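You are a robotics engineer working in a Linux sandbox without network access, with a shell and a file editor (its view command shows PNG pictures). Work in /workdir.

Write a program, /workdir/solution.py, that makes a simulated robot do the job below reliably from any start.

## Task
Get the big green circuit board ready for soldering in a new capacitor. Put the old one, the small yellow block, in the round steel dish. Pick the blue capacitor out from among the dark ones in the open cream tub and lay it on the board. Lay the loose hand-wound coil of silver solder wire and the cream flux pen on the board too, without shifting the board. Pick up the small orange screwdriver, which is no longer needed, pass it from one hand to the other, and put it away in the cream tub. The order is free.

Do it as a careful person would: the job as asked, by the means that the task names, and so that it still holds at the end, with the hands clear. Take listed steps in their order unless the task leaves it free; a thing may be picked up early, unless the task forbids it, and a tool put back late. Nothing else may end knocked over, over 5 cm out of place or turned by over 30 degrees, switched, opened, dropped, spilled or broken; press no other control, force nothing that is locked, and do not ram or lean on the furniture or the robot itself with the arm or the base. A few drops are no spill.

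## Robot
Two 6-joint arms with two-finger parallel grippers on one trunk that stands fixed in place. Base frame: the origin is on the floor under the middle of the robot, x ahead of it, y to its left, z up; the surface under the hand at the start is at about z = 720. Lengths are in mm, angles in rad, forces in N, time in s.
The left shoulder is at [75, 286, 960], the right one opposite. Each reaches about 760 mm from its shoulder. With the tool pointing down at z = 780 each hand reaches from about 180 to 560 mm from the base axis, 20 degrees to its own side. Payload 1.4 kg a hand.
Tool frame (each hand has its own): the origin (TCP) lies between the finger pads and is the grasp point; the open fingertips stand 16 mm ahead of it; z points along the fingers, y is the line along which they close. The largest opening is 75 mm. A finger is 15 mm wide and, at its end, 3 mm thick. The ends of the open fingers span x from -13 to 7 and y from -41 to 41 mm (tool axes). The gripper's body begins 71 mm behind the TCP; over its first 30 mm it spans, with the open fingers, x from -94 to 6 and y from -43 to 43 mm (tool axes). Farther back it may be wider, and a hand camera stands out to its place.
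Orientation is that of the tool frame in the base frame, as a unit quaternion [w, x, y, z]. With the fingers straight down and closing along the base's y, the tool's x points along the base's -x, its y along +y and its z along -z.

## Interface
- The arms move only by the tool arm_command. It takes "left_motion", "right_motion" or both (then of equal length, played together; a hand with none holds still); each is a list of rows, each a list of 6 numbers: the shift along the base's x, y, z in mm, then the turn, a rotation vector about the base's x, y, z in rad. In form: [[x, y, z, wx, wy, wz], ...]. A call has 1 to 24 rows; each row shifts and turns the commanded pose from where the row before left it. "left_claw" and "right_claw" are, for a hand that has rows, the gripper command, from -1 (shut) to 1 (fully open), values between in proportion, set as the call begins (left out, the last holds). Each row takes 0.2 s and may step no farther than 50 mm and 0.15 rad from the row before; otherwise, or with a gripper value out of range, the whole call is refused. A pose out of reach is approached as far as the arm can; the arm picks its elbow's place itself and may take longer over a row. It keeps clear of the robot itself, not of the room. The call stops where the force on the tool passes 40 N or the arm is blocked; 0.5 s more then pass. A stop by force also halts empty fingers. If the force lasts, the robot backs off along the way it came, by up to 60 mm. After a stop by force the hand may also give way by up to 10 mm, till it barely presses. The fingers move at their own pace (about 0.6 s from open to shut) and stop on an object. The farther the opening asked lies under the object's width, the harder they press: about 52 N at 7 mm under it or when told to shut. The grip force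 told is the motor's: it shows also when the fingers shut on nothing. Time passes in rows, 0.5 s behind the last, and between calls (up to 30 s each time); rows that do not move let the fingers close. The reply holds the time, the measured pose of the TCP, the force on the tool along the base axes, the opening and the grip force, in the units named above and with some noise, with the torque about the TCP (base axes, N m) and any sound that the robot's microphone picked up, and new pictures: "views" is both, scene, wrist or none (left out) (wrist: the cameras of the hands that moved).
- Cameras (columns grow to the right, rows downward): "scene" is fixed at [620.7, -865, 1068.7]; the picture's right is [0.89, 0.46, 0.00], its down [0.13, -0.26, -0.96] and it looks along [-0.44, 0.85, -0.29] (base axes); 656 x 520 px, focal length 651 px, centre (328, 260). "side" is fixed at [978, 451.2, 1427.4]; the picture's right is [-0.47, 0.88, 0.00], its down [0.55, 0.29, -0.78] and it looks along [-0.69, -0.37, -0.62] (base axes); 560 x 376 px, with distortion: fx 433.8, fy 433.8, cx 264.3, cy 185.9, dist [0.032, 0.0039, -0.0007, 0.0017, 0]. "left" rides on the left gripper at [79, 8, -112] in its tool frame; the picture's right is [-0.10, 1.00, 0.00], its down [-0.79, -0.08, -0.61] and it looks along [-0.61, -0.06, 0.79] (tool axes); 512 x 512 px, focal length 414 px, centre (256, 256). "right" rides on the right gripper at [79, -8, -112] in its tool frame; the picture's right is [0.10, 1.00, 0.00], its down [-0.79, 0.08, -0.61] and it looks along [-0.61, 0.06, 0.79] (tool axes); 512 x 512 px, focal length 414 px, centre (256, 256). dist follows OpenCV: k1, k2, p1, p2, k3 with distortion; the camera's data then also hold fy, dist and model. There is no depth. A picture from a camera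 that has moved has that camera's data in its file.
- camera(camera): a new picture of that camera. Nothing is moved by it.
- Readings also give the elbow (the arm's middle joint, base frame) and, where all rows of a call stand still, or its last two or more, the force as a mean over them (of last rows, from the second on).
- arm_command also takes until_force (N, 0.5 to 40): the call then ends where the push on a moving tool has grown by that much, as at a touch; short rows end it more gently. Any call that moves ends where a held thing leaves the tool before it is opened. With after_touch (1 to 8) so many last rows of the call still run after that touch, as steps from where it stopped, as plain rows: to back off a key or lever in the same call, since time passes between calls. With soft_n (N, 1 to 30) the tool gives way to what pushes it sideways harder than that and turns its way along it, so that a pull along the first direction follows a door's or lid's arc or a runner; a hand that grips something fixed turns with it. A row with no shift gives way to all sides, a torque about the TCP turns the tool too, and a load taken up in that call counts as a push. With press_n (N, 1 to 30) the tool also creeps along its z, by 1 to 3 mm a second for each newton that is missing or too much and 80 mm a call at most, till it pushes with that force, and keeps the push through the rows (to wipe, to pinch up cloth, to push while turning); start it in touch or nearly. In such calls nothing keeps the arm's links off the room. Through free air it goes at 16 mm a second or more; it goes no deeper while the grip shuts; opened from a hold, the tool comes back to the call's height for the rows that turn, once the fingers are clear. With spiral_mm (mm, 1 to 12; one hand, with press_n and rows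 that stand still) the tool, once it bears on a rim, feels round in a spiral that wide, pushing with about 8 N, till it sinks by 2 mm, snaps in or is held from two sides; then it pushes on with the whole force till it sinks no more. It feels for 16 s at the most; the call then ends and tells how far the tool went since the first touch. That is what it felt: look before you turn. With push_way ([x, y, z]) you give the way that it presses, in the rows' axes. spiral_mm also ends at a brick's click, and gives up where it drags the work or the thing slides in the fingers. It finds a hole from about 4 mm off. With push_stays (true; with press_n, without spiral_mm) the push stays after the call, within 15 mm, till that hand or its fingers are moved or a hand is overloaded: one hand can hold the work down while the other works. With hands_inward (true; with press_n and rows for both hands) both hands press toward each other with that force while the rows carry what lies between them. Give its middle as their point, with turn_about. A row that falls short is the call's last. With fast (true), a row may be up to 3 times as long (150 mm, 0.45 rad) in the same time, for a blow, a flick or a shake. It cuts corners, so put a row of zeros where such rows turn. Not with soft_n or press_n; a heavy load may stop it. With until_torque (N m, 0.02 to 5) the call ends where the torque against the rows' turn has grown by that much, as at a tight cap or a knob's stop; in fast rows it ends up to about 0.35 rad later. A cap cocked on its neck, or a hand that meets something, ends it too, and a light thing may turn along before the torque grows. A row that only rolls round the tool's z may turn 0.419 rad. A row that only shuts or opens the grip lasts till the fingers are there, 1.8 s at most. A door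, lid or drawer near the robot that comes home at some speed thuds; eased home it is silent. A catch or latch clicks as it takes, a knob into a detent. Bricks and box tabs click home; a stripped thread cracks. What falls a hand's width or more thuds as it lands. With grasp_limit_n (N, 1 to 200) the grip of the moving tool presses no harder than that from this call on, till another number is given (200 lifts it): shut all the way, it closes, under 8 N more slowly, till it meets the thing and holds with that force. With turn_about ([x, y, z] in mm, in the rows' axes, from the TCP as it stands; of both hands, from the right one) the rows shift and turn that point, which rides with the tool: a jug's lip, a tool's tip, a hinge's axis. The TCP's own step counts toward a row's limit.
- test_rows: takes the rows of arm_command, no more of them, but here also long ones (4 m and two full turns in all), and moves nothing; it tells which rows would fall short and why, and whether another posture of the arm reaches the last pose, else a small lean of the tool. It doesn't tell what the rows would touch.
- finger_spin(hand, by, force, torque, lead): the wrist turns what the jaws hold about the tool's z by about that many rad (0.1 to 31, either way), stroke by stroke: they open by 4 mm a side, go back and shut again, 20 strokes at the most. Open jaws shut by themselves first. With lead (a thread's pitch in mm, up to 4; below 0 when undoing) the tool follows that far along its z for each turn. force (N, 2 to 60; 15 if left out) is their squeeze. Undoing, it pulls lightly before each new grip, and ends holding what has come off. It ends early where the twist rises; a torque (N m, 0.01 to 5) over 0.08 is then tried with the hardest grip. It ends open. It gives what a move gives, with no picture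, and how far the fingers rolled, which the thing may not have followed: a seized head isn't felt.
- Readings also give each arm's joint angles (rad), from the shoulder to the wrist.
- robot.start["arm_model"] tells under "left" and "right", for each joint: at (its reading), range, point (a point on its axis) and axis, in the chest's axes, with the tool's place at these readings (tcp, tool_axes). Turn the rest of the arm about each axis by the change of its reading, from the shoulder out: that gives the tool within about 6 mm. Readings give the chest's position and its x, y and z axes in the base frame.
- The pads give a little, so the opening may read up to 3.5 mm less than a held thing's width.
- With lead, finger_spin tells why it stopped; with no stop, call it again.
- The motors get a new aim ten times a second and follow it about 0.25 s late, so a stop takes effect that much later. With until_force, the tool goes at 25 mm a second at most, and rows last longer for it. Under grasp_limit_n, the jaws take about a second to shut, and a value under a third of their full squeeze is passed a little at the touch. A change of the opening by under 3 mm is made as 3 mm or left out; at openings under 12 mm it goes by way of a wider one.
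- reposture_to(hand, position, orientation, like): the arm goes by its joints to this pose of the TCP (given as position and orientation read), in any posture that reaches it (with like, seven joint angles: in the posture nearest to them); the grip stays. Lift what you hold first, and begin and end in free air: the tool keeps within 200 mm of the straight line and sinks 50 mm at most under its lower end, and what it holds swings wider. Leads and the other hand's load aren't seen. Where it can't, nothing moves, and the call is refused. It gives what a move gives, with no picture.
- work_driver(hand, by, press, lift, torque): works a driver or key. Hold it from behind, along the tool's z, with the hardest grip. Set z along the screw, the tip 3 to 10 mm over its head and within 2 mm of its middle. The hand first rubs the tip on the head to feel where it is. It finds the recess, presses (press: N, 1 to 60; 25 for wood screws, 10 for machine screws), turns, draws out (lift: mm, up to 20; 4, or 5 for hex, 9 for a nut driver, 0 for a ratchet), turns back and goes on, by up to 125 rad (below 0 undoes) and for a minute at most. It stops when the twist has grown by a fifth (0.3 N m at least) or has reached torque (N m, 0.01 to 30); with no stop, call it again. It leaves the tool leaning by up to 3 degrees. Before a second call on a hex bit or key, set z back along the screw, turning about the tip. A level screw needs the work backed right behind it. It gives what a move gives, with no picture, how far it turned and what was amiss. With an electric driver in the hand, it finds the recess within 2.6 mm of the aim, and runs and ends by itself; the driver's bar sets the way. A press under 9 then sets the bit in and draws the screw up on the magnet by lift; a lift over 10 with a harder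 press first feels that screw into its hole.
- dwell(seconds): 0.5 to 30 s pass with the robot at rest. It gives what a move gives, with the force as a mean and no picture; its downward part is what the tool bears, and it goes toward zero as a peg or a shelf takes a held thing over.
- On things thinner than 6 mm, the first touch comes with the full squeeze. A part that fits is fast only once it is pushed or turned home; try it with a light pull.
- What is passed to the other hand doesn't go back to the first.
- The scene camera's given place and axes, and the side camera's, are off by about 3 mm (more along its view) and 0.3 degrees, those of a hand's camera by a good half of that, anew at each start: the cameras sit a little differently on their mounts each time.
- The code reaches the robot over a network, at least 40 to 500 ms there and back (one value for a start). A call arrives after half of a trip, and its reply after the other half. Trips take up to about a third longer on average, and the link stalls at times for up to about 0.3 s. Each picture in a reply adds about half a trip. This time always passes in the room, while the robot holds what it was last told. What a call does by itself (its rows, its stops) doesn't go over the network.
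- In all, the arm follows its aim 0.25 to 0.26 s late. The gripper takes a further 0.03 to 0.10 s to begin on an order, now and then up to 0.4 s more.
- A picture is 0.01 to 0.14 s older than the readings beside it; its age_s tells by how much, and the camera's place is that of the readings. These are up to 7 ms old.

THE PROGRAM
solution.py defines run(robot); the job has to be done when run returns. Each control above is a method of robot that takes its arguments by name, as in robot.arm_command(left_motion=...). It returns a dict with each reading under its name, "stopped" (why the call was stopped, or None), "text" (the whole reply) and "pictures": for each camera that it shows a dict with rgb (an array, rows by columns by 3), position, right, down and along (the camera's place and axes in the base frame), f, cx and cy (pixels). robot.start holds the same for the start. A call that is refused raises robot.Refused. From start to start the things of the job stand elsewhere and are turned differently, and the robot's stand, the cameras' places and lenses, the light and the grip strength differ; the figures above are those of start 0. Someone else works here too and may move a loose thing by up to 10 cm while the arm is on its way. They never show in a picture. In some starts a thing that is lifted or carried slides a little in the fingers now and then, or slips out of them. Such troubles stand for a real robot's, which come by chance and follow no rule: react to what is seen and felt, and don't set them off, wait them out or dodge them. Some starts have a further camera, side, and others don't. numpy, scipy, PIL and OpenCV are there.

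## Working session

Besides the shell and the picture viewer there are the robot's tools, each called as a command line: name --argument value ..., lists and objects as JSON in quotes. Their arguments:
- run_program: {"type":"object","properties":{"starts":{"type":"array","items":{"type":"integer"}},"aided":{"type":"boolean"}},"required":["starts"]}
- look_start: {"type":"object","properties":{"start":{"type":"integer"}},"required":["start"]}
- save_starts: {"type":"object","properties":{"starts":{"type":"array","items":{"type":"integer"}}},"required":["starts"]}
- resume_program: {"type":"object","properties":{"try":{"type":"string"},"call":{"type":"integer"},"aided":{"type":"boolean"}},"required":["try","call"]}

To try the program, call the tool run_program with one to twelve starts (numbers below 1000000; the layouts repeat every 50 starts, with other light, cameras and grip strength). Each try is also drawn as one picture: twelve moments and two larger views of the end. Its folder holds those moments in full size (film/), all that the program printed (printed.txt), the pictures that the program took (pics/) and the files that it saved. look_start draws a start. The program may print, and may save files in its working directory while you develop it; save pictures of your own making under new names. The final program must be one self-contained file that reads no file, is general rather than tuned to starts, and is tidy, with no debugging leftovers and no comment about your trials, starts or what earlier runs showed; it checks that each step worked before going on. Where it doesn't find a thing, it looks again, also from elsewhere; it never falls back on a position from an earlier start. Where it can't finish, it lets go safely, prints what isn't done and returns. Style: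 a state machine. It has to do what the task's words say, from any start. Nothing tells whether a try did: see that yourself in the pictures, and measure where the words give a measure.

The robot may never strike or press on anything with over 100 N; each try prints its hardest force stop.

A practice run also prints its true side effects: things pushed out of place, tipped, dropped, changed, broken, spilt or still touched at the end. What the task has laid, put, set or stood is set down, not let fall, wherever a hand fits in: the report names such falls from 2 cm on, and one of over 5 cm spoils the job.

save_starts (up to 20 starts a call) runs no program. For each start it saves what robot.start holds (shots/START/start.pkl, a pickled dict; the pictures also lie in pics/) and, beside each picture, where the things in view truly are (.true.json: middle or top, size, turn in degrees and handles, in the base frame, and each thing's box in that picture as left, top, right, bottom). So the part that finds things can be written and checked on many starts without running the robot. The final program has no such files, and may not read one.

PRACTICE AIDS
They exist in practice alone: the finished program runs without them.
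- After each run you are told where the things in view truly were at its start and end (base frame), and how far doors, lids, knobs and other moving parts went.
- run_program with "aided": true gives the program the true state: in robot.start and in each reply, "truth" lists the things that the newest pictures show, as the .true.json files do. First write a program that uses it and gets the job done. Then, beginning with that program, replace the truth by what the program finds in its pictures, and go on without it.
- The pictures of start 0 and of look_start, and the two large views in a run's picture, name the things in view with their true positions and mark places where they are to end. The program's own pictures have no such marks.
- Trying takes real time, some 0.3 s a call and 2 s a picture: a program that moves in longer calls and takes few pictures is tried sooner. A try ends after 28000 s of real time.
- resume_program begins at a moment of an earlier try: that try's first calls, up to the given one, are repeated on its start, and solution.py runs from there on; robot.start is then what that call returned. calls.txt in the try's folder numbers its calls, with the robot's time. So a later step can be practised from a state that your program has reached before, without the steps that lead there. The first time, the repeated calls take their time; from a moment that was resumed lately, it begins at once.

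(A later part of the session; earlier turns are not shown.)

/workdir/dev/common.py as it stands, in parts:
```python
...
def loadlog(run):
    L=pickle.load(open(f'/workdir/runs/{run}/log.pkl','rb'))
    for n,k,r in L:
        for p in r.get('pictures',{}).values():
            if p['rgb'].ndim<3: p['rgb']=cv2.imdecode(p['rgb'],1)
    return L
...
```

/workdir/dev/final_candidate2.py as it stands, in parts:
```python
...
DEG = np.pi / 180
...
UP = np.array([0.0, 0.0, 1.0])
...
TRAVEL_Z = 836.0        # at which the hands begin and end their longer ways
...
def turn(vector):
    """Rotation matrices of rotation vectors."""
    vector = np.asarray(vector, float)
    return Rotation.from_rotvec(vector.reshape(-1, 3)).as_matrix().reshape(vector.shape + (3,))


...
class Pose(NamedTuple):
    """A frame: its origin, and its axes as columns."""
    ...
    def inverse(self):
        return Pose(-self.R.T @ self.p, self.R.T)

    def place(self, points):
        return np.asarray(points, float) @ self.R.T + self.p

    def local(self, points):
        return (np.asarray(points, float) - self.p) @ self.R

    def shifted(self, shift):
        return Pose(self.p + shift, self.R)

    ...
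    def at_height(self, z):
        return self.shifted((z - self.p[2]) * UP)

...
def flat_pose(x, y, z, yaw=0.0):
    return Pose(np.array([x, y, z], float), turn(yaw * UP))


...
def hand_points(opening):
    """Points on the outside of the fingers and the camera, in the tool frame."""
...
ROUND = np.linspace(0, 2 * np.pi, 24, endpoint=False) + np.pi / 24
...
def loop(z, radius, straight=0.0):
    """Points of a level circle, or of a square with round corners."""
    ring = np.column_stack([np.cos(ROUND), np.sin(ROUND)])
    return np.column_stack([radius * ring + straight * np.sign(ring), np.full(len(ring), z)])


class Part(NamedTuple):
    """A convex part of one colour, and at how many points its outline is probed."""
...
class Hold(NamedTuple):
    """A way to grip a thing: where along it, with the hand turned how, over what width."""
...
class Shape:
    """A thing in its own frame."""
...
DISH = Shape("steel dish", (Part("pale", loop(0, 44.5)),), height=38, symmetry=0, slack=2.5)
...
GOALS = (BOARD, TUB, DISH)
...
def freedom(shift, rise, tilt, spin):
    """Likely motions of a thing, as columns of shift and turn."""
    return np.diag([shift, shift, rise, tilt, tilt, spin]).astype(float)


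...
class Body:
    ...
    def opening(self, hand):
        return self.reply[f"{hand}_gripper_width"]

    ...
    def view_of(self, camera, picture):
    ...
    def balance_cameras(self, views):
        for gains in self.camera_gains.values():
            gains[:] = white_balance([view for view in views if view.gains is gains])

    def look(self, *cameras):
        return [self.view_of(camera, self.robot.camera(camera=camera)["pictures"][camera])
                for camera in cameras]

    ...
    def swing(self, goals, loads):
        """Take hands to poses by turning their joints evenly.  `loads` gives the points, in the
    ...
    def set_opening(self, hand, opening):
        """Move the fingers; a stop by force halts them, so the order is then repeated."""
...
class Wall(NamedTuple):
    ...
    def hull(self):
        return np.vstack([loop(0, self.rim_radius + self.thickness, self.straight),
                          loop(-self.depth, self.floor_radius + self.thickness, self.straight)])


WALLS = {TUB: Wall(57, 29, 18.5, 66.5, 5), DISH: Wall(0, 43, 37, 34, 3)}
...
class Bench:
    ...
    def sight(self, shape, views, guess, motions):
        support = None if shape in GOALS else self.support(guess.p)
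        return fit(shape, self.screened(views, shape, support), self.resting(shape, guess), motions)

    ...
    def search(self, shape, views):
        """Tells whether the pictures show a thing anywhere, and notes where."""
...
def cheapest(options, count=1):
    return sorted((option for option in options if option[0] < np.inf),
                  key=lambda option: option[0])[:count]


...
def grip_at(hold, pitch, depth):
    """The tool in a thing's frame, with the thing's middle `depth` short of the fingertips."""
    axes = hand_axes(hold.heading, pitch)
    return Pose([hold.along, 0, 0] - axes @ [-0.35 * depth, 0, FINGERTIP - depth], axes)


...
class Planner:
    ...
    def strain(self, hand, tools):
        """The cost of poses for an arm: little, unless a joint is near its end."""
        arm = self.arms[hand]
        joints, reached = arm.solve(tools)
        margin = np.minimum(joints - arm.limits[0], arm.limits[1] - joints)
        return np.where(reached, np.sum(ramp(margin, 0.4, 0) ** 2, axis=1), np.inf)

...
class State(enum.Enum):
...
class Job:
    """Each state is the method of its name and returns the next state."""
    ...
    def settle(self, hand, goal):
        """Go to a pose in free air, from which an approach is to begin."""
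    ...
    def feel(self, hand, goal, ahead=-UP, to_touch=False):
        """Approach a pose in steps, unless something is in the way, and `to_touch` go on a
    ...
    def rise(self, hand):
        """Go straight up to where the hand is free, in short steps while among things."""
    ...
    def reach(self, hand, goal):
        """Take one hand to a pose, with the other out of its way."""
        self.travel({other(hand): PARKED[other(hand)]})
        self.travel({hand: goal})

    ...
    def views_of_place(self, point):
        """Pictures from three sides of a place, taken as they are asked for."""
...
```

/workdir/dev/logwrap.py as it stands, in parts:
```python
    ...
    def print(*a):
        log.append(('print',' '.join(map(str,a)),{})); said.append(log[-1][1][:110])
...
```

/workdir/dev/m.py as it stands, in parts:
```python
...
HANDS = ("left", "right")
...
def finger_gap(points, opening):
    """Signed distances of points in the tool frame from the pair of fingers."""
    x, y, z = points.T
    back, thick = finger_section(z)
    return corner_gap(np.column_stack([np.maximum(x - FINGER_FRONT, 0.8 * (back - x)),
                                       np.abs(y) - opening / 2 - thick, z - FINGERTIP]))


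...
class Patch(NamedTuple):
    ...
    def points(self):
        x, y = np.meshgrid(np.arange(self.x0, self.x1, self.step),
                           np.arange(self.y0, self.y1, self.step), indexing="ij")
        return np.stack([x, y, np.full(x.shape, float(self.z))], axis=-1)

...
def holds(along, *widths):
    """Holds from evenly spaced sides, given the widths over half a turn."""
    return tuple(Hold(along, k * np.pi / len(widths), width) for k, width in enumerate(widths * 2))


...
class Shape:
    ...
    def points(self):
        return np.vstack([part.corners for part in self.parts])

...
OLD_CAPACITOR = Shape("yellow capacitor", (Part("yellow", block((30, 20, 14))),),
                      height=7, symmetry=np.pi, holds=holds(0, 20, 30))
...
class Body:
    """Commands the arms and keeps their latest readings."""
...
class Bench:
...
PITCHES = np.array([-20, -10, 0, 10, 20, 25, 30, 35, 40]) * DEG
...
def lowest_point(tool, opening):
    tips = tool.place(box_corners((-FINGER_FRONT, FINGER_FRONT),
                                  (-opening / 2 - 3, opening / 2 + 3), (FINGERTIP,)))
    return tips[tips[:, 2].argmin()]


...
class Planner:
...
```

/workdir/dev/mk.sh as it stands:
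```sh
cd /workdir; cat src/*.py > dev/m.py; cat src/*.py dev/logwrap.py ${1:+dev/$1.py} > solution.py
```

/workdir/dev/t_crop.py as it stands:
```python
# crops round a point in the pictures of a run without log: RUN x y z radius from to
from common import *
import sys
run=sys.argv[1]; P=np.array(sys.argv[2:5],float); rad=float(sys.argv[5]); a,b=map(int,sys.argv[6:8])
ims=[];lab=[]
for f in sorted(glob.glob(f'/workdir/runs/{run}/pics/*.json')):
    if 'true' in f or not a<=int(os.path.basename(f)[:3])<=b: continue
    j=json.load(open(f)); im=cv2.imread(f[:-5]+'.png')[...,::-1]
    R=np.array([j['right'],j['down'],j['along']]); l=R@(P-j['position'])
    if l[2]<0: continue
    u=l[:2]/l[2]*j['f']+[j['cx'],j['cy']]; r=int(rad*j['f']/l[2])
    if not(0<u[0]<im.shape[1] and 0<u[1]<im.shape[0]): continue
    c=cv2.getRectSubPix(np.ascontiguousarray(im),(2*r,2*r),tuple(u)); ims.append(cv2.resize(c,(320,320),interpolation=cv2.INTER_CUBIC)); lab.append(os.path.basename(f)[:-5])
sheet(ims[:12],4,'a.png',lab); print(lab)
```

View /workdir/dev/a.png

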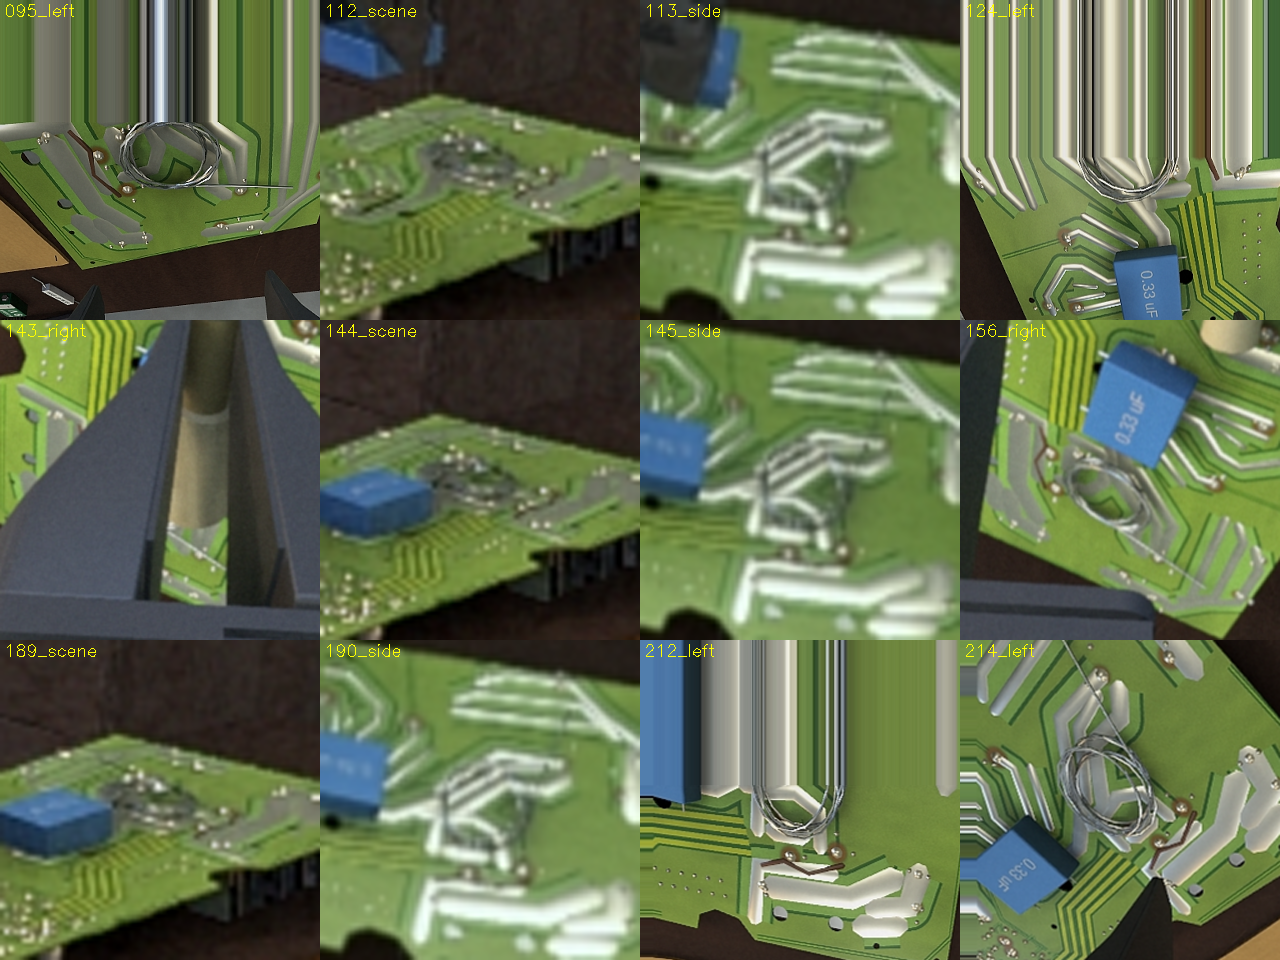

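View /workdir/runs/038_start48/film.png

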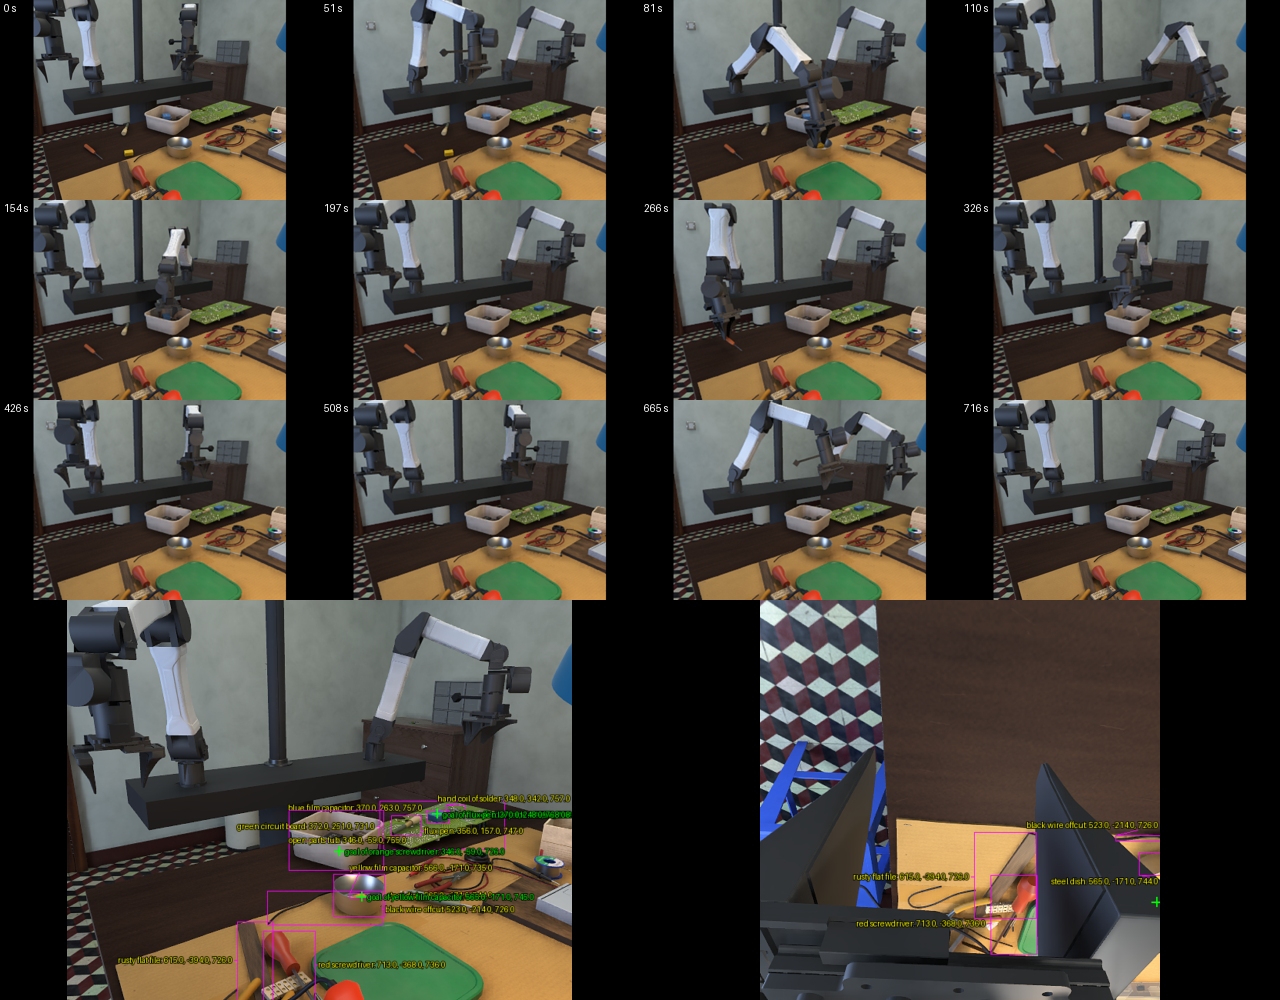

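```bash
cd /workdir/dev; cat > exp_dish.py <<'E'


def _choose(self):
    body, bench, pl = self.body, self.bench, self.planner
    if DISH in bench.poses: return _old_choose(self)
    centre = np.array([602, -174, 765.]); head = -108 * DEG
    list(self.views_of_place(centre))
    R = turn(head * UP) @ turn([0, 82 * DEG, 0])
    dish = Pose(centre + 20 * R[:, 2], R)
    opts = []
    for a, h, pitch in itertools.product((150, 165, 180, 195, 210), (90, -90), (0, 10, 20, 30)):
        wall = flat_pose(0, 0, 0, a * DEG) @ Pose(np.array([44., 0, 0]), turn([0, 8 * DEG, 0]))
        grip = wall @ grip_at(Hold(0, h * DEG, 2), pitch * DEG, 22)
        tool = dish @ grip
        low = tool.place(hand_points(30))[:, 2].min()
        c = pl.strain("right", [tool, tool.shifted(60 * R[:, 2]), tool.at_height(TRAVEL_Z)]).sum()
        downs = [flat_pose(centre[0] - 15, centre[1], 724 + 40, y) @ grip for y in ROUND]
        cd = pl.strain("right", downs) + pl.strain("right", [d.at_height(TRAVEL_Z) for d in downs])
        print(a, h, pitch, round(low), round(c, 2), round(cd.min(), 2))
        if low > 745: opts.append((c + cd.min() + abs(a - 180) / 60, tool, downs[cd.argmin()]))
    _, tool, down = cheapest(opts)[0]
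    hand = "right"; ahead = -R[:, 2]
    self.reach(hand, tool.shifted(-60 * ahead).at_height(TRAVEL_Z + 20))
    body.set_opening(hand, 30)
    self.settle(hand, tool.shifted(-60 * ahead)); body.look(hand, *body.fixed_cameras)
    print('left', self.feel(hand, tool, ahead)); body.look(hand, *body.fixed_cameras)
    body.set_opening(hand, 0); print('open', body.opening(hand)); body.look(hand, *body.fixed_cameras)
    self.rise(hand); body.look(hand, *body.fixed_cameras)
    body.swing({hand: down.at_height(TRAVEL_Z)}, {hand: (dish.inverse() @ tool).local(WALLS[DISH].hull())}); body.look(hand, *body.fixed_cameras)
    self.settle(hand, down.at_height(TRAVEL_Z - 24))
    print('left', self.feel(hand, down.shifted(2 * UP)), body.opening(hand)); body.look(hand, *body.fixed_cameras)
    body.set_opening(hand, 16); self.rise(hand); body.look(hand, *body.fixed_cameras)
    list(self.views_of_place(centre))
    self.errands = []
    return State.FINISH
_old_choose = Job.choose
Job.choose = _choose
E
sh mk.sh exp_dish
```

```text
(no output)
```

run_program --starts '[40,90,48]' --aided true

```text
start 40: the program ran to its end; ended at 255 s after 119 calls; force stops 0; side effects: dish was pushed out of place; picture: runs/039_start40/film.png
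truly, at the start (base frame, mm): yellow film capacitor middle [459.0, -295.0, 727.0], turned -22.0 degrees; steel dish middle [602.0, -174.0, 765.0], turned 127.0 degrees; blue film capacitor middle [429.0, 80.0, 752.0], turned 156.0 degrees; green circuit board middle [388.0, 441.0, 731.0], turned -168.0 degrees; hand coil of solder middle [584.0, 420.0, 728.0], turned 103.0 degrees; flux pen middle [315.0, -251.0, 728.0], turned -46.0 degrees; orange screwdriver middle [465.0, -403.0, 726.0], turned 158.0 degrees; open parts tub middle [388.0, 96.0, 755.0], turned 115.0 degrees; black one microfarad capacitor middle [338.0, 87.0, 752.0], turned -162.0 degrees; black one-point-five microfarad capacitor middle [389.0, 139.0, 730.0], turned -154.0 degrees; black two microfarad capacitor middle [333.0, 89.0, 733.0], turned -159.0 degrees; brown four microfarad capacitor middle [358.0, 42.0, 755.0], turned -172.0 degrees; black eight microfarad capacitor middle [436.0, 91.0, 733.0], turned 116.0 degrees; black point-three microfarad capacitor middle [401.0, 68.0, 732.0], turned 118.0 degrees; brown five microfarad capacitor middle [357.0, 51.0, 734.0], turned -164.0 degrees; red test probe middle [580.0, 74.0, 731.0], turned -74.0 degrees
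truly, at the end (base frame, mm): yellow film capacitor middle [459.0, -295.0, 727.0], turned -22.0 degrees; steel dish middle [589.0, -179.0, 745.0], turned -161.0 degrees; blue film capacitor middle [429.0, 80.0, 752.0], turned 156.0 degrees; green circuit board middle [388.0, 441.0, 731.0], turned -168.0 degrees; hand coil of solder middle [584.0, 420.0, 728.0], turned 103.0 degrees; flux pen middle [315.0, -251.0, 728.0], turned -46.0 degrees; orange screwdriver middle [465.0, -403.0, 726.0], turned 158.0 degrees; open parts tub middle [388.0, 96.0, 755.0], turned 115.0 degrees; forty-seven ohm resistor middle [600.0, 593.0, 725.0], turned -82.0 degrees; black one-point-five microfarad capacitor middle [389.0, 139.0, 730.0], turned -154.0 degrees; copper wire coil middle [696.0, 436.0, 775.0], turned -72.0 degrees; green nine-volt battery middle [670.0, 598.0, 728.0], turned -100.0 degrees; rusty flat file middle [665.0, -344.0, 726.0], turned 164.0 degrees
truly, parts that move: long-nose pliers handle turns from 0 (shut) to 32 (open) degrees: -0 at the start, -0 to -0 on the way, -0 at the end; crocodile clip jaw turns from 0 (shut) to 24 (open) degrees: -0 at the start, -0 to -0 on the way, -0 at the end; solder pump button slides from 0 (shut) to 3 (open) mm: -0 at the start, -0 to -0 on the way, -0 at the end
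376 MB 43 ['150 90 0 759 inf 0.0', '150 90 10 746 inf 0.0', '150 90 20 734 inf 0.0', '150 90 30 723 inf 0.0', '150 -90 0 744 inf 0.0', '150 -90 10 753 0.16 0.0']

start 90: the program ran to its end; ended at 232 s after 119 calls; force stops 0; side effects: dish was pushed out of place; picture: runs/039_start90/film.png
truly, at the start (base frame, mm): yellow film capacitor middle [459.0, -295.0, 727.0], turned -22.0 degrees; steel dish middle [602.0, -174.0, 765.0], turned 127.0 degrees; blue film capacitor middle [429.0, 80.0, 752.0], turned 156.0 degrees; green circuit board middle [388.0, 441.0, 731.0], turned -168.0 degrees; hand coil of solder middle [584.0, 420.0, 728.0], turned 103.0 degrees; flux pen middle [315.0, -251.0, 728.0], turned -46.0 degrees; orange screwdriver middle [465.0, -403.0, 726.0], turned 158.0 degrees; open parts tub middle [388.0, 96.0, 755.0], turned 115.0 degrees; black one microfarad capacitor middle [338.0, 87.0, 752.0], turned -162.0 degrees; black two microfarad capacitor middle [333.0, 89.0, 733.0], turned -159.0 degrees; brown four microfarad capacitor middle [358.0, 42.0, 755.0], turned -172.0 degrees; black one-point-five microfarad capacitor middle [389.0, 139.0, 730.0], turned -154.0 degrees; brown five microfarad capacitor middle [357.0, 51.0, 734.0], turned -164.0 degrees; black point-three microfarad capacitor middle [401.0, 68.0, 732.0], turned 118.0 degrees; black eight microfarad capacitor middle [436.0, 91.0, 733.0], turned 116.0 degrees; red test probe middle [580.0, 74.0, 731.0], turned -74.0 degrees
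truly, at the end (base frame, mm): yellow film capacitor middle [459.0, -295.0, 727.0], turned -22.0 degrees; steel dish middle [589.0, -178.0, 745.0], turned -164.0 degrees; blue film capacitor middle [429.0, 80.0, 752.0], turned 156.0 degrees; green circuit board middle [388.0, 441.0, 731.0], turned -168.0 degrees; hand coil of solder middle [584.0, 420.0, 728.0], turned 103.0 degrees; flux pen middle [315.0, -251.0, 728.0], turned -46.0 degrees; orange screwdriver middle [465.0, -403.0, 726.0], turned 158.0 degrees; open parts tub middle [388.0, 96.0, 755.0], turned 115.0 degrees; forty-seven ohm resistor middle [600.0, 593.0, 725.0], turned -82.0 degrees; black one-point-five microfarad capacitor middle [389.0, 139.0, 730.0], turned -154.0 degrees; copper wire coil middle [696.0, 436.0, 775.0], turned -72.0 degrees; green nine-volt battery middle [670.0, 598.0, 728.0], turned -100.0 degrees
truly, parts that move: long-nose pliers handle turns from 0 (shut) to 32 (open) degrees: -0 at the start, -0 to -0 on the way, -0 at the end; crocodile clip jaw turns from 0 (shut) to 24 (open) degrees: -0 at the start, -0 to -0 on the way, -0 at the end; solder pump button slides from 0 (shut) to 3 (open) mm: -0 at the start, -0 to -0 on the way, -0 at the end
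412 MB 43 ['150 90 0 759 inf 0.0', '150 90 10 746 inf 0.0', '150 90 20 734 inf 0.0', '150 90 30 723 inf 0.0', '150 -90 0 744 inf 0.0', '150 -90 10 753 0.16 0.0']

start 48: the program ran to its end; ended at 373 s after 191 calls; force stops 0; side effects: none; picture: runs/039_start48/film.png
truly, at the start (base frame, mm): yellow film capacitor middle [472.0, -324.0, 727.0], turned -109.0 degrees; steel dish middle [565.0, -171.0, 744.0], turned -63.0 degrees; blue film capacitor middle [306.0, -42.0, 752.0], turned -26.0 degrees; green circuit board middle [372.0, 251.0, 731.0], turned 0.0 degrees; hand coil of solder middle [534.0, 344.0, 728.0], turned 71.0 degrees; flux pen middle [278.0, -245.0, 728.0], turned 146.0 degrees; orange screwdriver middle [396.0, -426.0, 726.0], turned 10.0 degrees; open parts tub middle [346.0, -59.0, 755.0], turned -67.0 degrees; brown four microfarad capacitor middle [378.0, -6.0, 755.0], turned 6.0 degrees; black point-three microfarad capacitor middle [335.0, -30.0, 732.0], turned -64.0 degrees; black eight microfarad capacitor middle [299.0, -52.0, 733.0], turned -66.0 degrees; brown five microfarad capacitor middle [379.0, -15.0, 734.0], turned 14.0 degrees; black one microfarad capacitor middle [397.0, -52.0, 752.0], turned 16.0 degrees; black two microfarad capacitor middle [401.0, -54.0, 733.0], turned 19.0 degrees; black one-point-five microfarad capacitor middle [343.0, -102.0, 730.0], turned 24.0 degrees; red test probe middle [530.0, 24.0, 731.0], turned -74.0 degrees
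truly, at the end (base frame, mm): yellow film capacitor middle [568.0, -171.0, 735.0], turned -47.0 degrees; steel dish middle [565.0, -171.0, 744.0], turned -63.0 degrees; blue film capacitor middle [370.0, 264.0, 757.0], turned -96.0 degrees; green circuit board middle [372.0, 251.0, 731.0], turned 0.0 degrees; hand coil of solder middle [347.0, 344.0, 757.0], turned 159.0 degrees; flux pen middle [357.0, 155.0, 747.0], turned -80.0 degrees; orange screwdriver middle [370.0, -115.0, 729.0], turned 25.0 degrees; open parts tub middle [347.0, -61.0, 755.0], turned -67.0 degrees; forty-seven ohm resistor middle [550.0, 543.0, 725.0], turned -82.0 degrees; rusty flat file middle [615.0, -394.0, 726.0], turned 164.0 degrees; board brush middle [609.0, 615.0, 728.0], turned 2.0 degrees; copper wire coil middle [646.0, 386.0, 775.0], turned -72.0 degrees; red screwdriver middle [713.0, -368.0, 736.0], turned -6.0 degrees; black wire offcut middle [523.0, -214.0, 726.0]; grey cable hank middle [648.0, 364.0, 749.0], turned -73.0 degrees; grey wire offcut middle [666.0, -501.0, 725.0]
truly, parts that move: long-nose pliers handle turns from 0 (shut) to 32 (open) degrees: -0 at the start, -0 to -0 on the way, -0 at the end; wire strippers handle turns from 0 (shut) to 32 (open) degrees: -0 at the start, -0 to -0 on the way, -0 at the end; crocodile clip jaw turns from 0 (shut) to 24 (open) degrees: -0 at the start, -0 to -0 on the way, -0 at the end; solder pump button slides from 0 (shut) to 3 (open) mm: -0 at the start, -0 to -0 on the way, -0 at the end; solder pump plunger slides from 0 (shut) to 32 (open) mm: -0 at the start, -0 to -0 on the way, -0 at the end
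265 MB 0 []
```

```bash
cd /workdir/dev; python3 - <<'E'
from common import *
L=loadlog('039_start40')
print([k for n,k,r in L if n=='print'])
E
python3 t_crop.py 039_start40 595 -180 775 130 85 125
python3 - <<'E'
s=open('/workdir/dev/exp_dish.py').read()
s=s.replace("flat_pose(centre[0] - 15, centre[1], 724 + 40, y) @ grip for y in ROUND]","flat_pose(centre[0], centre[1] + 3, 724 + 40, y) @ grip for y in [head]]").replace("(0, 10, 20, 30)):","(0, 10, 20, 30, 40)):")
open('/workdir/dev/exp_dish.py','w').write(s)
E
sh mk.sh exp_dish
```

```text
['150 90 0 759 inf 0.0', '150 90 10 746 inf 0.0', '150 90 20 734 inf 0.0', '150 90 30 723 inf 0.0', '150 -90 0 744 inf 0.0', '150 -90 10 753 0.16 0.0', '150 -90 20 762 0.0 0.0', '150 -90 30 772 0.0 0.0', '165 90 0 783 inf 0.0', '165 90 10 780 inf 0.0', '165 90 20 771 inf 0.0', '165 90 30 762 inf 0.0', '165 -90 0 766 1.07 0.0', '165 -90 10 772 0.11 0.0', '165 -90 20 779 0.0 0.0', '165 -90 30 785 0.0 0.0', '180 90 0 788 inf 0.0', '180 90 10 787 inf 0.0', '180 90 20 786 inf 0.0', '180 90 30 785 inf 0.0', '180 -90 0 788 0.64 0.0', '180 -90 10 787 0.1 0.0', '180 -90 20 786 0.0 0.0', '180 -90 30 785 0.0 0.0', '195 90 0 766 inf 0.0', '195 90 10 772 inf 0.0', '195 90 20 779 inf 0.0', '195 90 30 785 inf 0.0', '195 -90 0 783 0.49 0.0', '195 -90 10 780 0.1 0.0', '195 -90 20 771 0.0 0.0', '195 -90 30 762 0.36 0.0', '210 90 0 744 inf 0.0', '210 90 10 753 inf 0.0', '210 90 20 762 inf 0.0', '210 90 30 772 inf 0.0', '210 -90 0 759 0.39 0.0', '210 -90 10 746 0.12 0.0', '210 -90 20 734 0.3 0.0', '210 -90 30 723 inf 0.0', 'left 0.7219904512466969', 'open 2.6', 'left 1.3998054876708466 2.6']
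['086_right', '091_right', '092_scene', '093_side', '097_right', '098_scene', '099_side', '101_right', '102_scene', '103_side', '106_right', '107_scene', '108_side', '111_right', '112_scene', '113_side', '118_right', '119_scene', '120_side', '125_right']
```

View /workdir/dev/a.png

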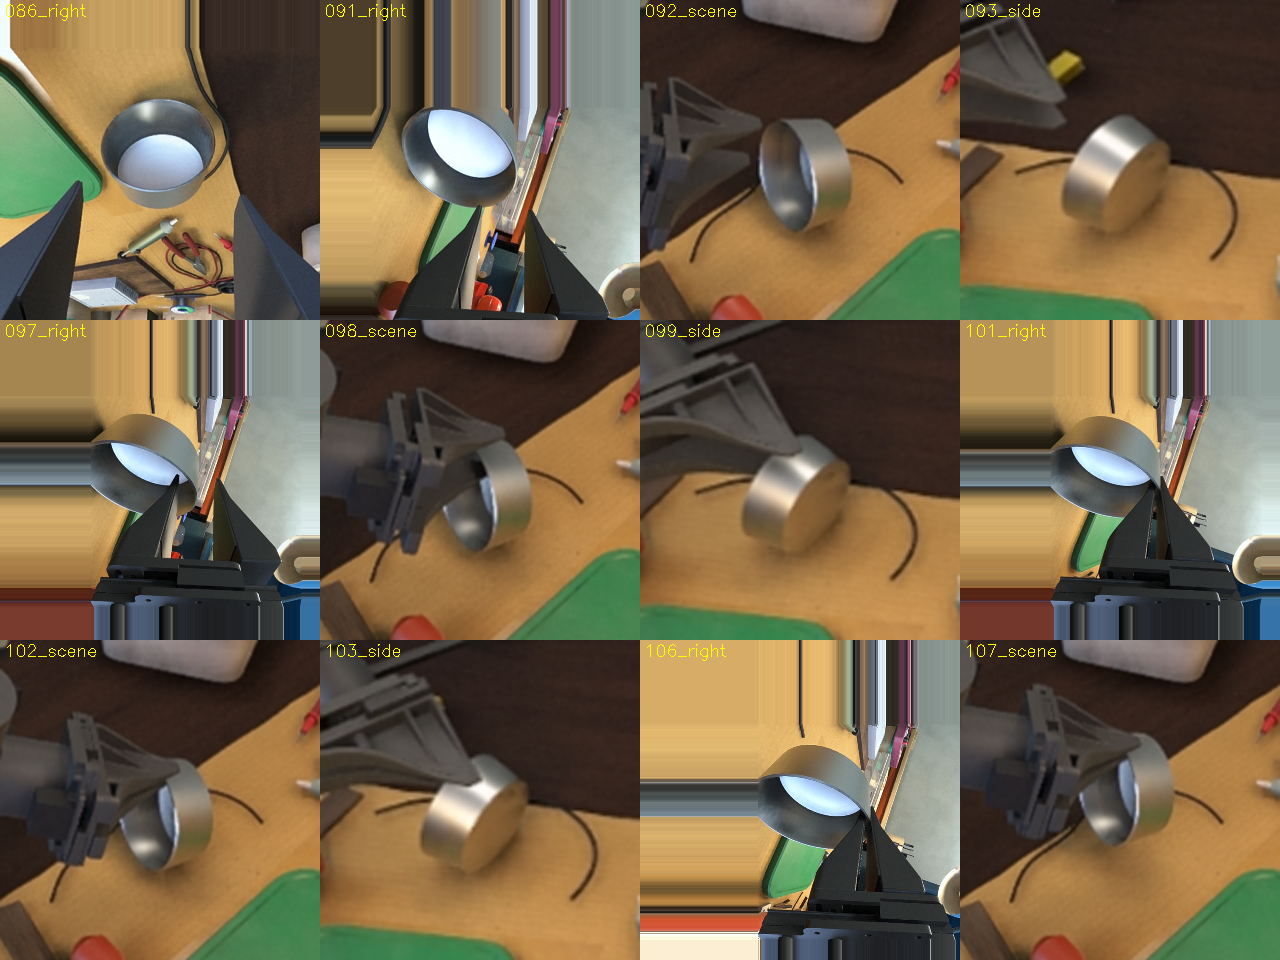

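run_program --starts '[140]' --aided true

```text
start 140: the program ran to its end; ended at 243 s after 119 calls; force stops 0; side effects: dish was pushed out of place; picture: runs/040_start140/film.png
truly, at the start (base frame, mm): yellow film capacitor middle [459.0, -295.0, 727.0], turned -22.0 degrees; steel dish middle [602.0, -174.0, 765.0], turned 127.0 degrees; blue film capacitor middle [429.0, 80.0, 752.0], turned 156.0 degrees; green circuit board middle [388.0, 441.0, 731.0], turned -168.0 degrees; hand coil of solder middle [584.0, 420.0, 728.0], turned 103.0 degrees; flux pen middle [315.0, -251.0, 728.0], turned -46.0 degrees; orange screwdriver middle [465.0, -403.0, 726.0], turned 158.0 degrees; open parts tub middle [388.0, 96.0, 755.0], turned 115.0 degrees; black one microfarad capacitor middle [338.0, 87.0, 752.0], turned -162.0 degrees; black one-point-five microfarad capacitor middle [389.0, 139.0, 730.0], turned -154.0 degrees; black two microfarad capacitor middle [333.0, 89.0, 733.0], turned -159.0 degrees; brown four microfarad capacitor middle [358.0, 42.0, 755.0], turned -172.0 degrees; black eight microfarad capacitor middle [436.0, 91.0, 733.0], turned 116.0 degrees; black point-three microfarad capacitor middle [401.0, 68.0, 732.0], turned 118.0 degrees; brown five microfarad capacitor middle [357.0, 51.0, 734.0], turned -164.0 degrees; ring magnifier middle [616.0, 222.0, 732.0], turned -90.0 degrees
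truly, at the end (base frame, mm): yellow film capacitor middle [459.0, -295.0, 727.0], turned -22.0 degrees; steel dish middle [609.0, -167.0, 744.0], turned 93.0 degrees; blue film capacitor middle [429.0, 80.0, 752.0], turned 156.0 degrees; green circuit board middle [388.0, 441.0, 731.0], turned -168.0 degrees; hand coil of solder middle [584.0, 420.0, 728.0], turned 103.0 degrees; flux pen middle [315.0, -251.0, 728.0], turned -46.0 degrees; orange screwdriver middle [465.0, -403.0, 726.0], turned 158.0 degrees; open parts tub middle [388.0, 96.0, 755.0], turned 115.0 degrees; forty-seven ohm resistor middle [600.0, 593.0, 725.0], turned -82.0 degrees; black one-point-five microfarad capacitor middle [389.0, 139.0, 730.0], turned -154.0 degrees; copper wire coil middle [696.0, 436.0, 775.0], turned -72.0 degrees; green nine-volt battery middle [670.0, 598.0, 728.0], turned -100.0 degrees
truly, parts that move: long-nose pliers handle turns from 0 (shut) to 32 (open) degrees: -0 at the start, -0 to -0 on the way, -0 at the end; crocodile clip jaw turns from 0 (shut) to 24 (open) degrees: -0 at the start, -0 to -0 on the way, -0 at the end; solder pump plunger slides from 0 (shut) to 32 (open) mm: -0 at the start, -0 to -0 on the way, -0 at the end
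394 MB 53 ['150 90 0 759 inf inf', '150 90 10 746 inf inf', '150 90 20 734 inf inf', '150 90 30 723 inf inf', '150 90 40 712 inf inf', '150 -90 0 744 inf inf']
```

```bash
cd /workdir/dev; cat > t_side.py <<'E'
from common import *
from m import *
import m
L=loadlog('039_start40'); st=[k for n,k,r in L if n=='state'][-1]
b=Body(type('R',(),{'start':L[0][2]}))
for h in HANDS: b.arms[h].errors=st['errors'][h]
print(np.degrees(b.arms['right'].limits))
pl=Planner(b.arms,Bench())
centre=np.array([602,-174,765.]); head=-108*DEG
R=turn(head*UP)@turn([0,82*DEG,0]); dish=Pose(centre+20*R[:,2],R)
a=np.linspace(0,2*np.pi,72,endpoint=False)
shell=dish.place(np.vstack([np.column_stack([r*np.cos(a),r*np.sin(a),np.full(72,z)]) for z,r in [(0,44.5),(0,42),(-8,41),(-16,39.8),(-24,38.7),(-35,37),(-36,30),(-36,20)]]))
lip=dish.place([42,0,0]); print('lip',lip)
F=flat_pose(*lip,head)
res=[]
for hold,along,pitch in itertools.product(OLD_CAPACITOR.holds[:2],(0,),PITCHES):
    hold=hold._replace(along=along)
    hs=[lowest_point(grip_at(hold,pitch,d),40)[2] for d in (30,-10)]
    grip=grip_at(hold,pitch,np.interp(-4,hs,(30,-10)))
    C=[]
    for yaw,tx,ty,depth in itertools.product(range(0,360,15),(-20,-10,0,10,20),(-20,-10,0,10,20),(10,14,18)):
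        Rb=turn(np.array([tx,ty,0])*DEG)@turn(yaw*DEG*UP)
        pts=OLD_CAPACITOR.points@Rb.T+[-depth,0,0]
        if pts[:,0].min()<-34: continue
        z=(pts[:,1]**2/78-pts[:,2]).max()+3
        tool=F@Pose(np.array([-depth,0,z]),Rb)@grip
        if tool.place(hand_points(hold.width+9))[:,2].min()<729: continue
        g=finger_gap(tool.local(shell),hold.width+9)
        gap=g[shell[:,2]>745].min()
        if gap>3 and g.min()>1: C.append((depth,gap,g.min(),yaw,tx,ty,tool))
    if not C: continue
    s=pl.strain('right',[c[-1] for c in C])
    ok=[(c[0],round(c[1]),round(c[2]),*c[3:6],round(float(x),2)) for c,x in zip(C,s) if x<9]
    ok.sort(key=lambda c:-(c[0]+min(c[1],10)-(abs(c[4])+abs(c[5]))/5-3*c[6]))
    print(hold,round(pitch/DEG),len(C),len(ok),ok[:4])
E
time python3 t_side.py
```

```text
[[-144.6  -84.6   32.   -84.6    5.4 -114.6]
 [ 169.6  114.6  171.6   84.6  174.6  114.6]]
lip [ 594.1 -198.4  726.2]
Hold(along=0, heading=0.0, width=20) -20 86 43 [(18, 11, 5, 0, 0, 10, 0.47), (14, 14, 5, 0, 0, 10, 0.44), (14, 7, 4, 0, 0, 0, 0.52), (14, 11, 6, 15, 0, 20, 0.21)]
Hold(along=0, heading=0.0, width=20) -10 42 22 [(14, 13, 6, 0, 0, 20, 0.45), (14, 10, 5, 15, 10, 20, 0.0), (14, 7, 6, 15, 0, 20, 0.1), (10, 10, 5, 0, 0, 10, 0.5)]
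Hold(along=0, heading=0.0, width=20) 0 8 5 [(10, 9, 6, 0, 0, 20, 0.51), (14, 5, 5, 0, 0, 20, 0.53), (10, 5, 4, 15, 10, 20, 0.02), (10, 5, 5, 0, 10, 20, 0.66)]
Hold(along=0, heading=0.0, width=20) 30 3 3 [(10, 7, 6, 180, 0, 20, 0.0), (10, 3, 3, 180, 10, 20, 0.0), (10, 3, 3, 180, -10, 20, 0.38)]
Hold(along=0, heading=0.0, width=20) 35 8 8 [(10, 8, 5, 165, -10, 20, 0.0), (10, 8, 5, 195, 10, 20, 0.0), (14, 3, 3, 165, -10, 20, 0.0), (14, 3, 3, 195, 10, 20, 0.0)]
Hold(along=0, heading=0.0, width=20) 40 8 8 [(10, 7, 6, 180, 0, 10, 0.0), (14, 3, 3, 180, 0, 10, 0.0), (10, 8, 3, 150, -20, 20, 0.0), (10, 4, 4, 180, 10, 10, 0.0)]
Hold(along=0, heading=1.5707963267948966, width=30) -20 60 38 [(18, 10, 4, 270, 0, 20, 0.44), (18, 7, 4, 270, 0, 10, 0.47), (14, 10, 3, 270, 0, 10, 0.44), (18, 8, 2, 285, 10, 20, 0.0)]
Hold(along=0, heading=1.5707963267948966, width=30) -10 25 16 [(18, 7, 4, 270, 0, 20, 0.47), (14, 9, 3, 270, 0, 20, 0.45), (10, 11, 4, 270, 0, 20, 0.42), (14, 4, 3, 270, 0, 10, 0.53)]
Hold(along=0, heading=1.5707963267948966, width=30) 0 1 1 [(10, 6, 4, 270, 0, 20, 0.51)]
Hold(along=0, heading=1.5707963267948966, width=30) 30 1 1 [(10, 5, 5, 90, 0, 20, 0.0)]
Hold(along=0, heading=1.5707963267948966, width=30) 35 4 4 [(10, 5, 2, 75, -10, 20, 0.0), (10, 5, 2, 105, 10, 20, 0.0), (10, 7, 1, 105, 20, 20, 0.0), (10, 7, 1, 75, -20, 20, 0.49)]
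Hold(along=0, heading=1.5707963267948966, width=30) 40 3 3 [(10, 6, 4, 90, 0, 10, 0.0), (10, 4, 3, 60, -20, 20, 0.0), (10, 4, 3, 120, 20, 20, 0.53)]
real	0m12.384s
user	0m12.421s
sys	0m0.076s
```

```bash
cd /workdir/dev; sed -n 1,70p t_col.py; ls ../runs/*/log.pkl | wc -l; ls -d ../runs/* | cut -d/ -f3 | cut -c1-3 | uniq -c | tr '\n' ' '; df -h /workdir | tail -1; nproc
```

```text
# cache of each start's survey views (+ later ones) with believed poses; colours of the parts
from tr import *
import m
def latest():
    R={}
    for run in runs('0*'):
        if int(run[:3])>=10 and os.path.exists(f'/workdir/runs/{run}/log.pkl'): R[int(run.split('start')[1])]=run
    return R
def views_of(run,only_survey=True):
    L=pickle.load(open(f'/workdir/runs/{run}/log.pkl','rb'))
    st=next((k for n,k,r in L if n=='state' and k['name']=='choose'),None)
    if st is None or 'cams' not in st: return None
    T={}
    for n,k,r in L[:30]:
        for t in r.get('truth',[]): T.setdefault(t['name'],t)
    b=m.Body(type('R',(),{'start':L[0][2]})); V=[]
    for h in HANDS: b.arms[h].errors=st['errors'][h]
    b.camera_errors=st['cams']; cur=None
    for n,k,r in L:
        if n=='state':
            cur=k
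            if k is st and only_survey: break
        if 'left_position' in r: b.reply=r
        for c,p in r.get('pictures',{}).items():
            V.append(b.view_of(c,dict(p,rgb=cv2.imdecode(p['rgb'],1)))); V[-1].name=c; V[-1].state=cur; V[-1].reply=r
    from t_see import truth
    P={NM[n]:Pose(*p) for n,p in st['poses'].items()}; TT={s:truth(s,T) for s in N}
    off=np.median([P[s].p-TT[s].p for s in P],axis=0)
    for s in N:
        if s not in P or np.linalg.norm(P[s].p-off-TT[s].p)>15: P[s]=TT[s].shifted(off)
    return b,V,P
line=lambda a,b:np.outer(np.linspace(a,b,12),[1,0,0])
SP={'yellow':(OLD_CAPACITOR,box_corners((-9,0,9),(-5,0,5),(7,))),'blue':(NEW_CAPACITOR,box_corners((-12,0,12),(-10,0,10),(9,))),
    'cream':(PEN,line(-50,-27)),'tan':(PEN,line(-13,-3)),'grey':(PEN,line(10,50)),'orange':(SCREWDRIVER,line(-55,-5)),
    'rim':(TUB,loop(0,29,57)),'green':(BOARD,box_corners(np.linspace(-70,70,6),np.linspace(-150,150,10),(0,)))}
if __name__=='__main__':
    D=[]
    for s,run in latest().items():
        r=views_of(run)
        if not r: continue
        b,V,P=r
        for i,v in enumerate(V):
            sm=cv2.GaussianBlur(v.rgb,(0,0),0.7); e=dict(start=s,i=i,cam=v.name)
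            for n,(sh,pts) in SP.items():
                p=P[sh].place(pts); ok=v.shows(p)
                if ok.sum()>=8: e[n]=np.median(sample(sm,v.project(p[ok])[None])[0],axis=0)
            g=Patch(250,700,-500,500,720,6).points().reshape(-1,3); g=g[v.shows(g)]
            if len(g):
                c=sample(sm,v.project(g)[None]); h,sa,va=cv2.cvtColor(c.astype(np.float32)/255,cv2.COLOR_RGB2HSV)[0].T
                for n,ok in (('paper',(h>20)&(h<50)&(sa>.35)&(va>.5)),('table',((h<40)|(h>330))&(sa>.15)&(va<.36)&(va>.08))):
                    if ok.sum()>150: e[n]=np.median(c[0][ok],axis=0)
            if v.arm: e['hand']=np.median(sm[430:500,60:400].reshape(-1,3),axis=0)
            e['mean']=v.rgb.reshape(-1,3).mean(0)
            D.append(e)
    pickle.dump(D,open('col.pkl','wb')); print(len(D),len({e['start'] for e in D}))
144
      1 003       2 004       1 005       1 006      10 007       1 008       2 009       8 010       1 011       4 012       8 013      10 014       6 015       7 016      12 017       1 018      12 019      12 020      10 021      10 022       1 023       1 024      10 025       2 026       2 027      10 035       7 036       7 038       3 039       1 040 /dev/vda        252G   11G   71G  13% /
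2
```

```bash
cd /workdir/dev; cat tr.py | head -30; cat t_see.py | head -20; cat > t_tip.py <<'E'
from t_col import *
import sys
TIP=Pose(np.array([11.8,0,2.8]),turn([0,82*DEG,0]))
def mk(low,slack=3):
    base=TIP.place(loop(-39,39)); return Shape('t',(Part('pale',np.vstack([TIP.place(loop(0,44.5)),base[base[:,2]>low]])),),height=45,symmetry=2*np.pi,slack=slack)
centre=np.array([602,-174,765.]); T=flat_pose(*centre,-108*DEG)@flat_pose(8,0,0)
for run in ['039_start40','039_start90','040_start140']:
    L=loadlog(run); st=next(k for n,k,r in L if n=='state' and k['name']=='choose')
    b=m.Body(type('R',(),{'start':L[0][2]})); V=[]
    for h in HANDS: b.arms[h].errors=st['errors'][h]
    b.camera_errors=st['cams']
    for n,k,r in L:
        if 'left_position' in r: b.reply=r
        for c,p in r.get('pictures',{}).items(): V.append(b.view_of(c,p))
    b.balance_cameras(V[:44]); n0=len(L[0][2]['pictures'])
    print(run,'yellow off',st['poses']['yellow capacitor'][0]-[459,-295,727],st['level'])
    for low in (-99,0,20):
        sh=mk(low); m.GOALS=GOALS+(sh,); out=''
        for vs in (V[:n0+14],V[:n0+42],V[n0+42:n0+45]):
            B=m.Bench(); B.level=st['level']
            if B.search(sh,vs):
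                p=B.poses[sh]; s=B.sight(sh,vs,p,freedom(20,4,0,.5)); out+=' | %s %4.0f a%.2f n%.1f'%(p.p-T.p,(p.yaw-T.yaw)/DEG,s.agreement,s.amount)
            else: out+=' | none'
        print(low,out)
E
python3 t_tip.py
```

```text
from common import *; from m import *; from t_see import N,OFF
import sys
NM={s.name:s for s in N}
def tpose(sh,r):
    for T in r.get('truth',[]):
        if T['name']==N[sh]:
            P=flat_pose(*T['centre'],T['yaw']*DEG); return Pose(P.place(OFF.get(sh,(0,0,0))),P.R),T['tilt']
    return None,None
if __name__=='__main__':
  L=loadlog(sys.argv[1]); a=int(sys.argv[2]) if len(sys.argv)>2 else 0; b=int(sys.argv[3]) if len(sys.argv)>3 else 10**6
  brief=len(sys.argv)<3
  call=0; sh=None; A={h:Arm(h,L[0][2]) for h in HANDS}; line=''
  f=lambda v,d=0:'('+' '.join('%.*f'%(d,x) for x in v)+')'
  for n,k,r in L[1:]:
    if n not in('state','print','fit'): call+=1
    if n=='state':
        sh=NM.get(k['thing'])
        for h in HANDS: A[h].errors=k['errors'][h]
    if not a<=call<=b: continue
    if n=='state':
        if brief: print(('\n' if k['name']=='choose' else '')+'%s@%d'%(k['name']+(':'+k['thing'][:4] if k['name'] in('aim','find') else ''),call),end=' ')
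        else: print('==',k['name'],k['thing'],k['plan'] and f(k['plan']['tool'][0]))
    elif n=='print': print('!!',k,end=' ' if brief else '\n')
    elif brief: continue
    elif n=='fit': print('   fit',k['thing'],k['n'],f(k['pose'][0],1),'%.0f'%(Pose(*k['pose']).yaw/DEG),'%.2f %.2f'%(k['agreement'],k['amount']))
    elif n=='arm_command':
        for h in HANDS:
            if h+'_motion' in k:
                q,P=A[h].reading(r); P=A[h].correction(q)@P; T,tilt=tpose(sh,r) if sh else (None,None)
                print(call,h[0],len(k[h+'_motion']),f(np.sum(k[h+'_motion'],0)[:3]),'uf' if 'until_force' in k else '','->',f(P.p,1),'F',f(r[h+'_wrist_force']),'w%.1f'%r[h+'_gripper_width'],(r['stopped'] or '')[:70],'T'+f(T.p) if T else '')
from common import *; from m import *
import sys,time
N={OLD_CAPACITOR:'yellow film capacitor',NEW_CAPACITOR:'blue film capacitor',COIL:'hand coil of solder',PEN:'flux pen',SCREWDRIVER:'orange screwdriver',DISH:'steel dish',TUB:'open parts tub',BOARD:'green circuit board'}
OFF={COIL:(-24,1,0),DISH:(0,0,18),TUB:(0,0,34.5),BOARD:(0,0,13.5)}
def truth(sh,t):
    T=t[N[sh]]; P=flat_pose(*T['centre'],T['yaw']*DEG); return Pose(P.place(OFF.get(sh,(0,0,0))),P.R)
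def err(sh,P,T):
    s=sh.symmetry or 1e-6
    return np.r_[P.p-T.p,((P.yaw-T.yaw+s/2)%s-s/2)/DEG]
if __name__=='__main__':
  D=[surveyed(r) for r in runs('007*')]
  for sh in N:
    print(sh.name); t0=time.time()
    for b,V,t in D:
        z={NEW_CAPACITOR:743,COIL:724,DISH:724}.get(sh,720); T=truth(sh,t)
        G=guesses(sh,V,lambda g:z)
        S=[fit(sh,V,g,freedom(20,4,0.1 if sh in(BOARD,DISH) else 0.03,0.5)) for g in G]
        i=np.argmin([np.linalg.norm(s.pose.p-T.p) for s in S]); o=[(round(s.agreement,2),round(s.amount,1)) for k,s in enumerate(S) if np.linalg.norm(s.pose.p-T.p)>12]
        print('  ',i,err(sh,S[i].pose,T),'%.2f %.1f'%S[i][1:],'other %.2f %.1f'%max(o+[(0,0)]))
    print('  time',round((time.time()-t0)/10,1))
039_start40 yellow off [-2.1 -0.2  0.3] 720.1345483720125
-99  | none | [-182.3  340.6   -4.9]  -44 a0.40 n4.1 | [-2.1 -0.3 -2.3]   -1 a0.87 n2.5
0  | [-4.2  0.1  0.2]    1 a0.69 n2.5 | [-181.4  341.2   -7.6]  -43 a0.40 n4.0 | [-2.1 -0.6 -2.2]   -1 a0.89 n2.6
20  | [-3.5 11.1 -0.8]  218 a0.41 n1.3 | none | none
039_start90 yellow off [-0.8  0.9  1.6] 720.0072220551094
-99  | [-2.   0.7  0. ]    1 a0.62 n2.0 | none | [ 7.  14.7 -8. ]  171 a0.50 n1.2
0  | [-2.6  0.7  0.6]    2 a0.67 n2.3 | none | none
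20  | [-2.8  1.1  0.4]    1 a0.65 n2.2 | [-2.3  0.4 -0.3]    1 a0.70 n6.1 | none
040_start140 yellow off [-4.4 -3.1 -3.3] 717.0377084094149
-99  | none | none | [ 1.9 10.6 -9.5]  170 a0.51 n1.3
0  | none | none | [ 4.3 12.2 -9.8]  169 a0.46 n1.1
20  | [-5.8 -2.5 -2.8]    1 a0.63 n2.0 | none | [-4.7 -3.4 -3.5]   -0 a0.87 n2.6
```

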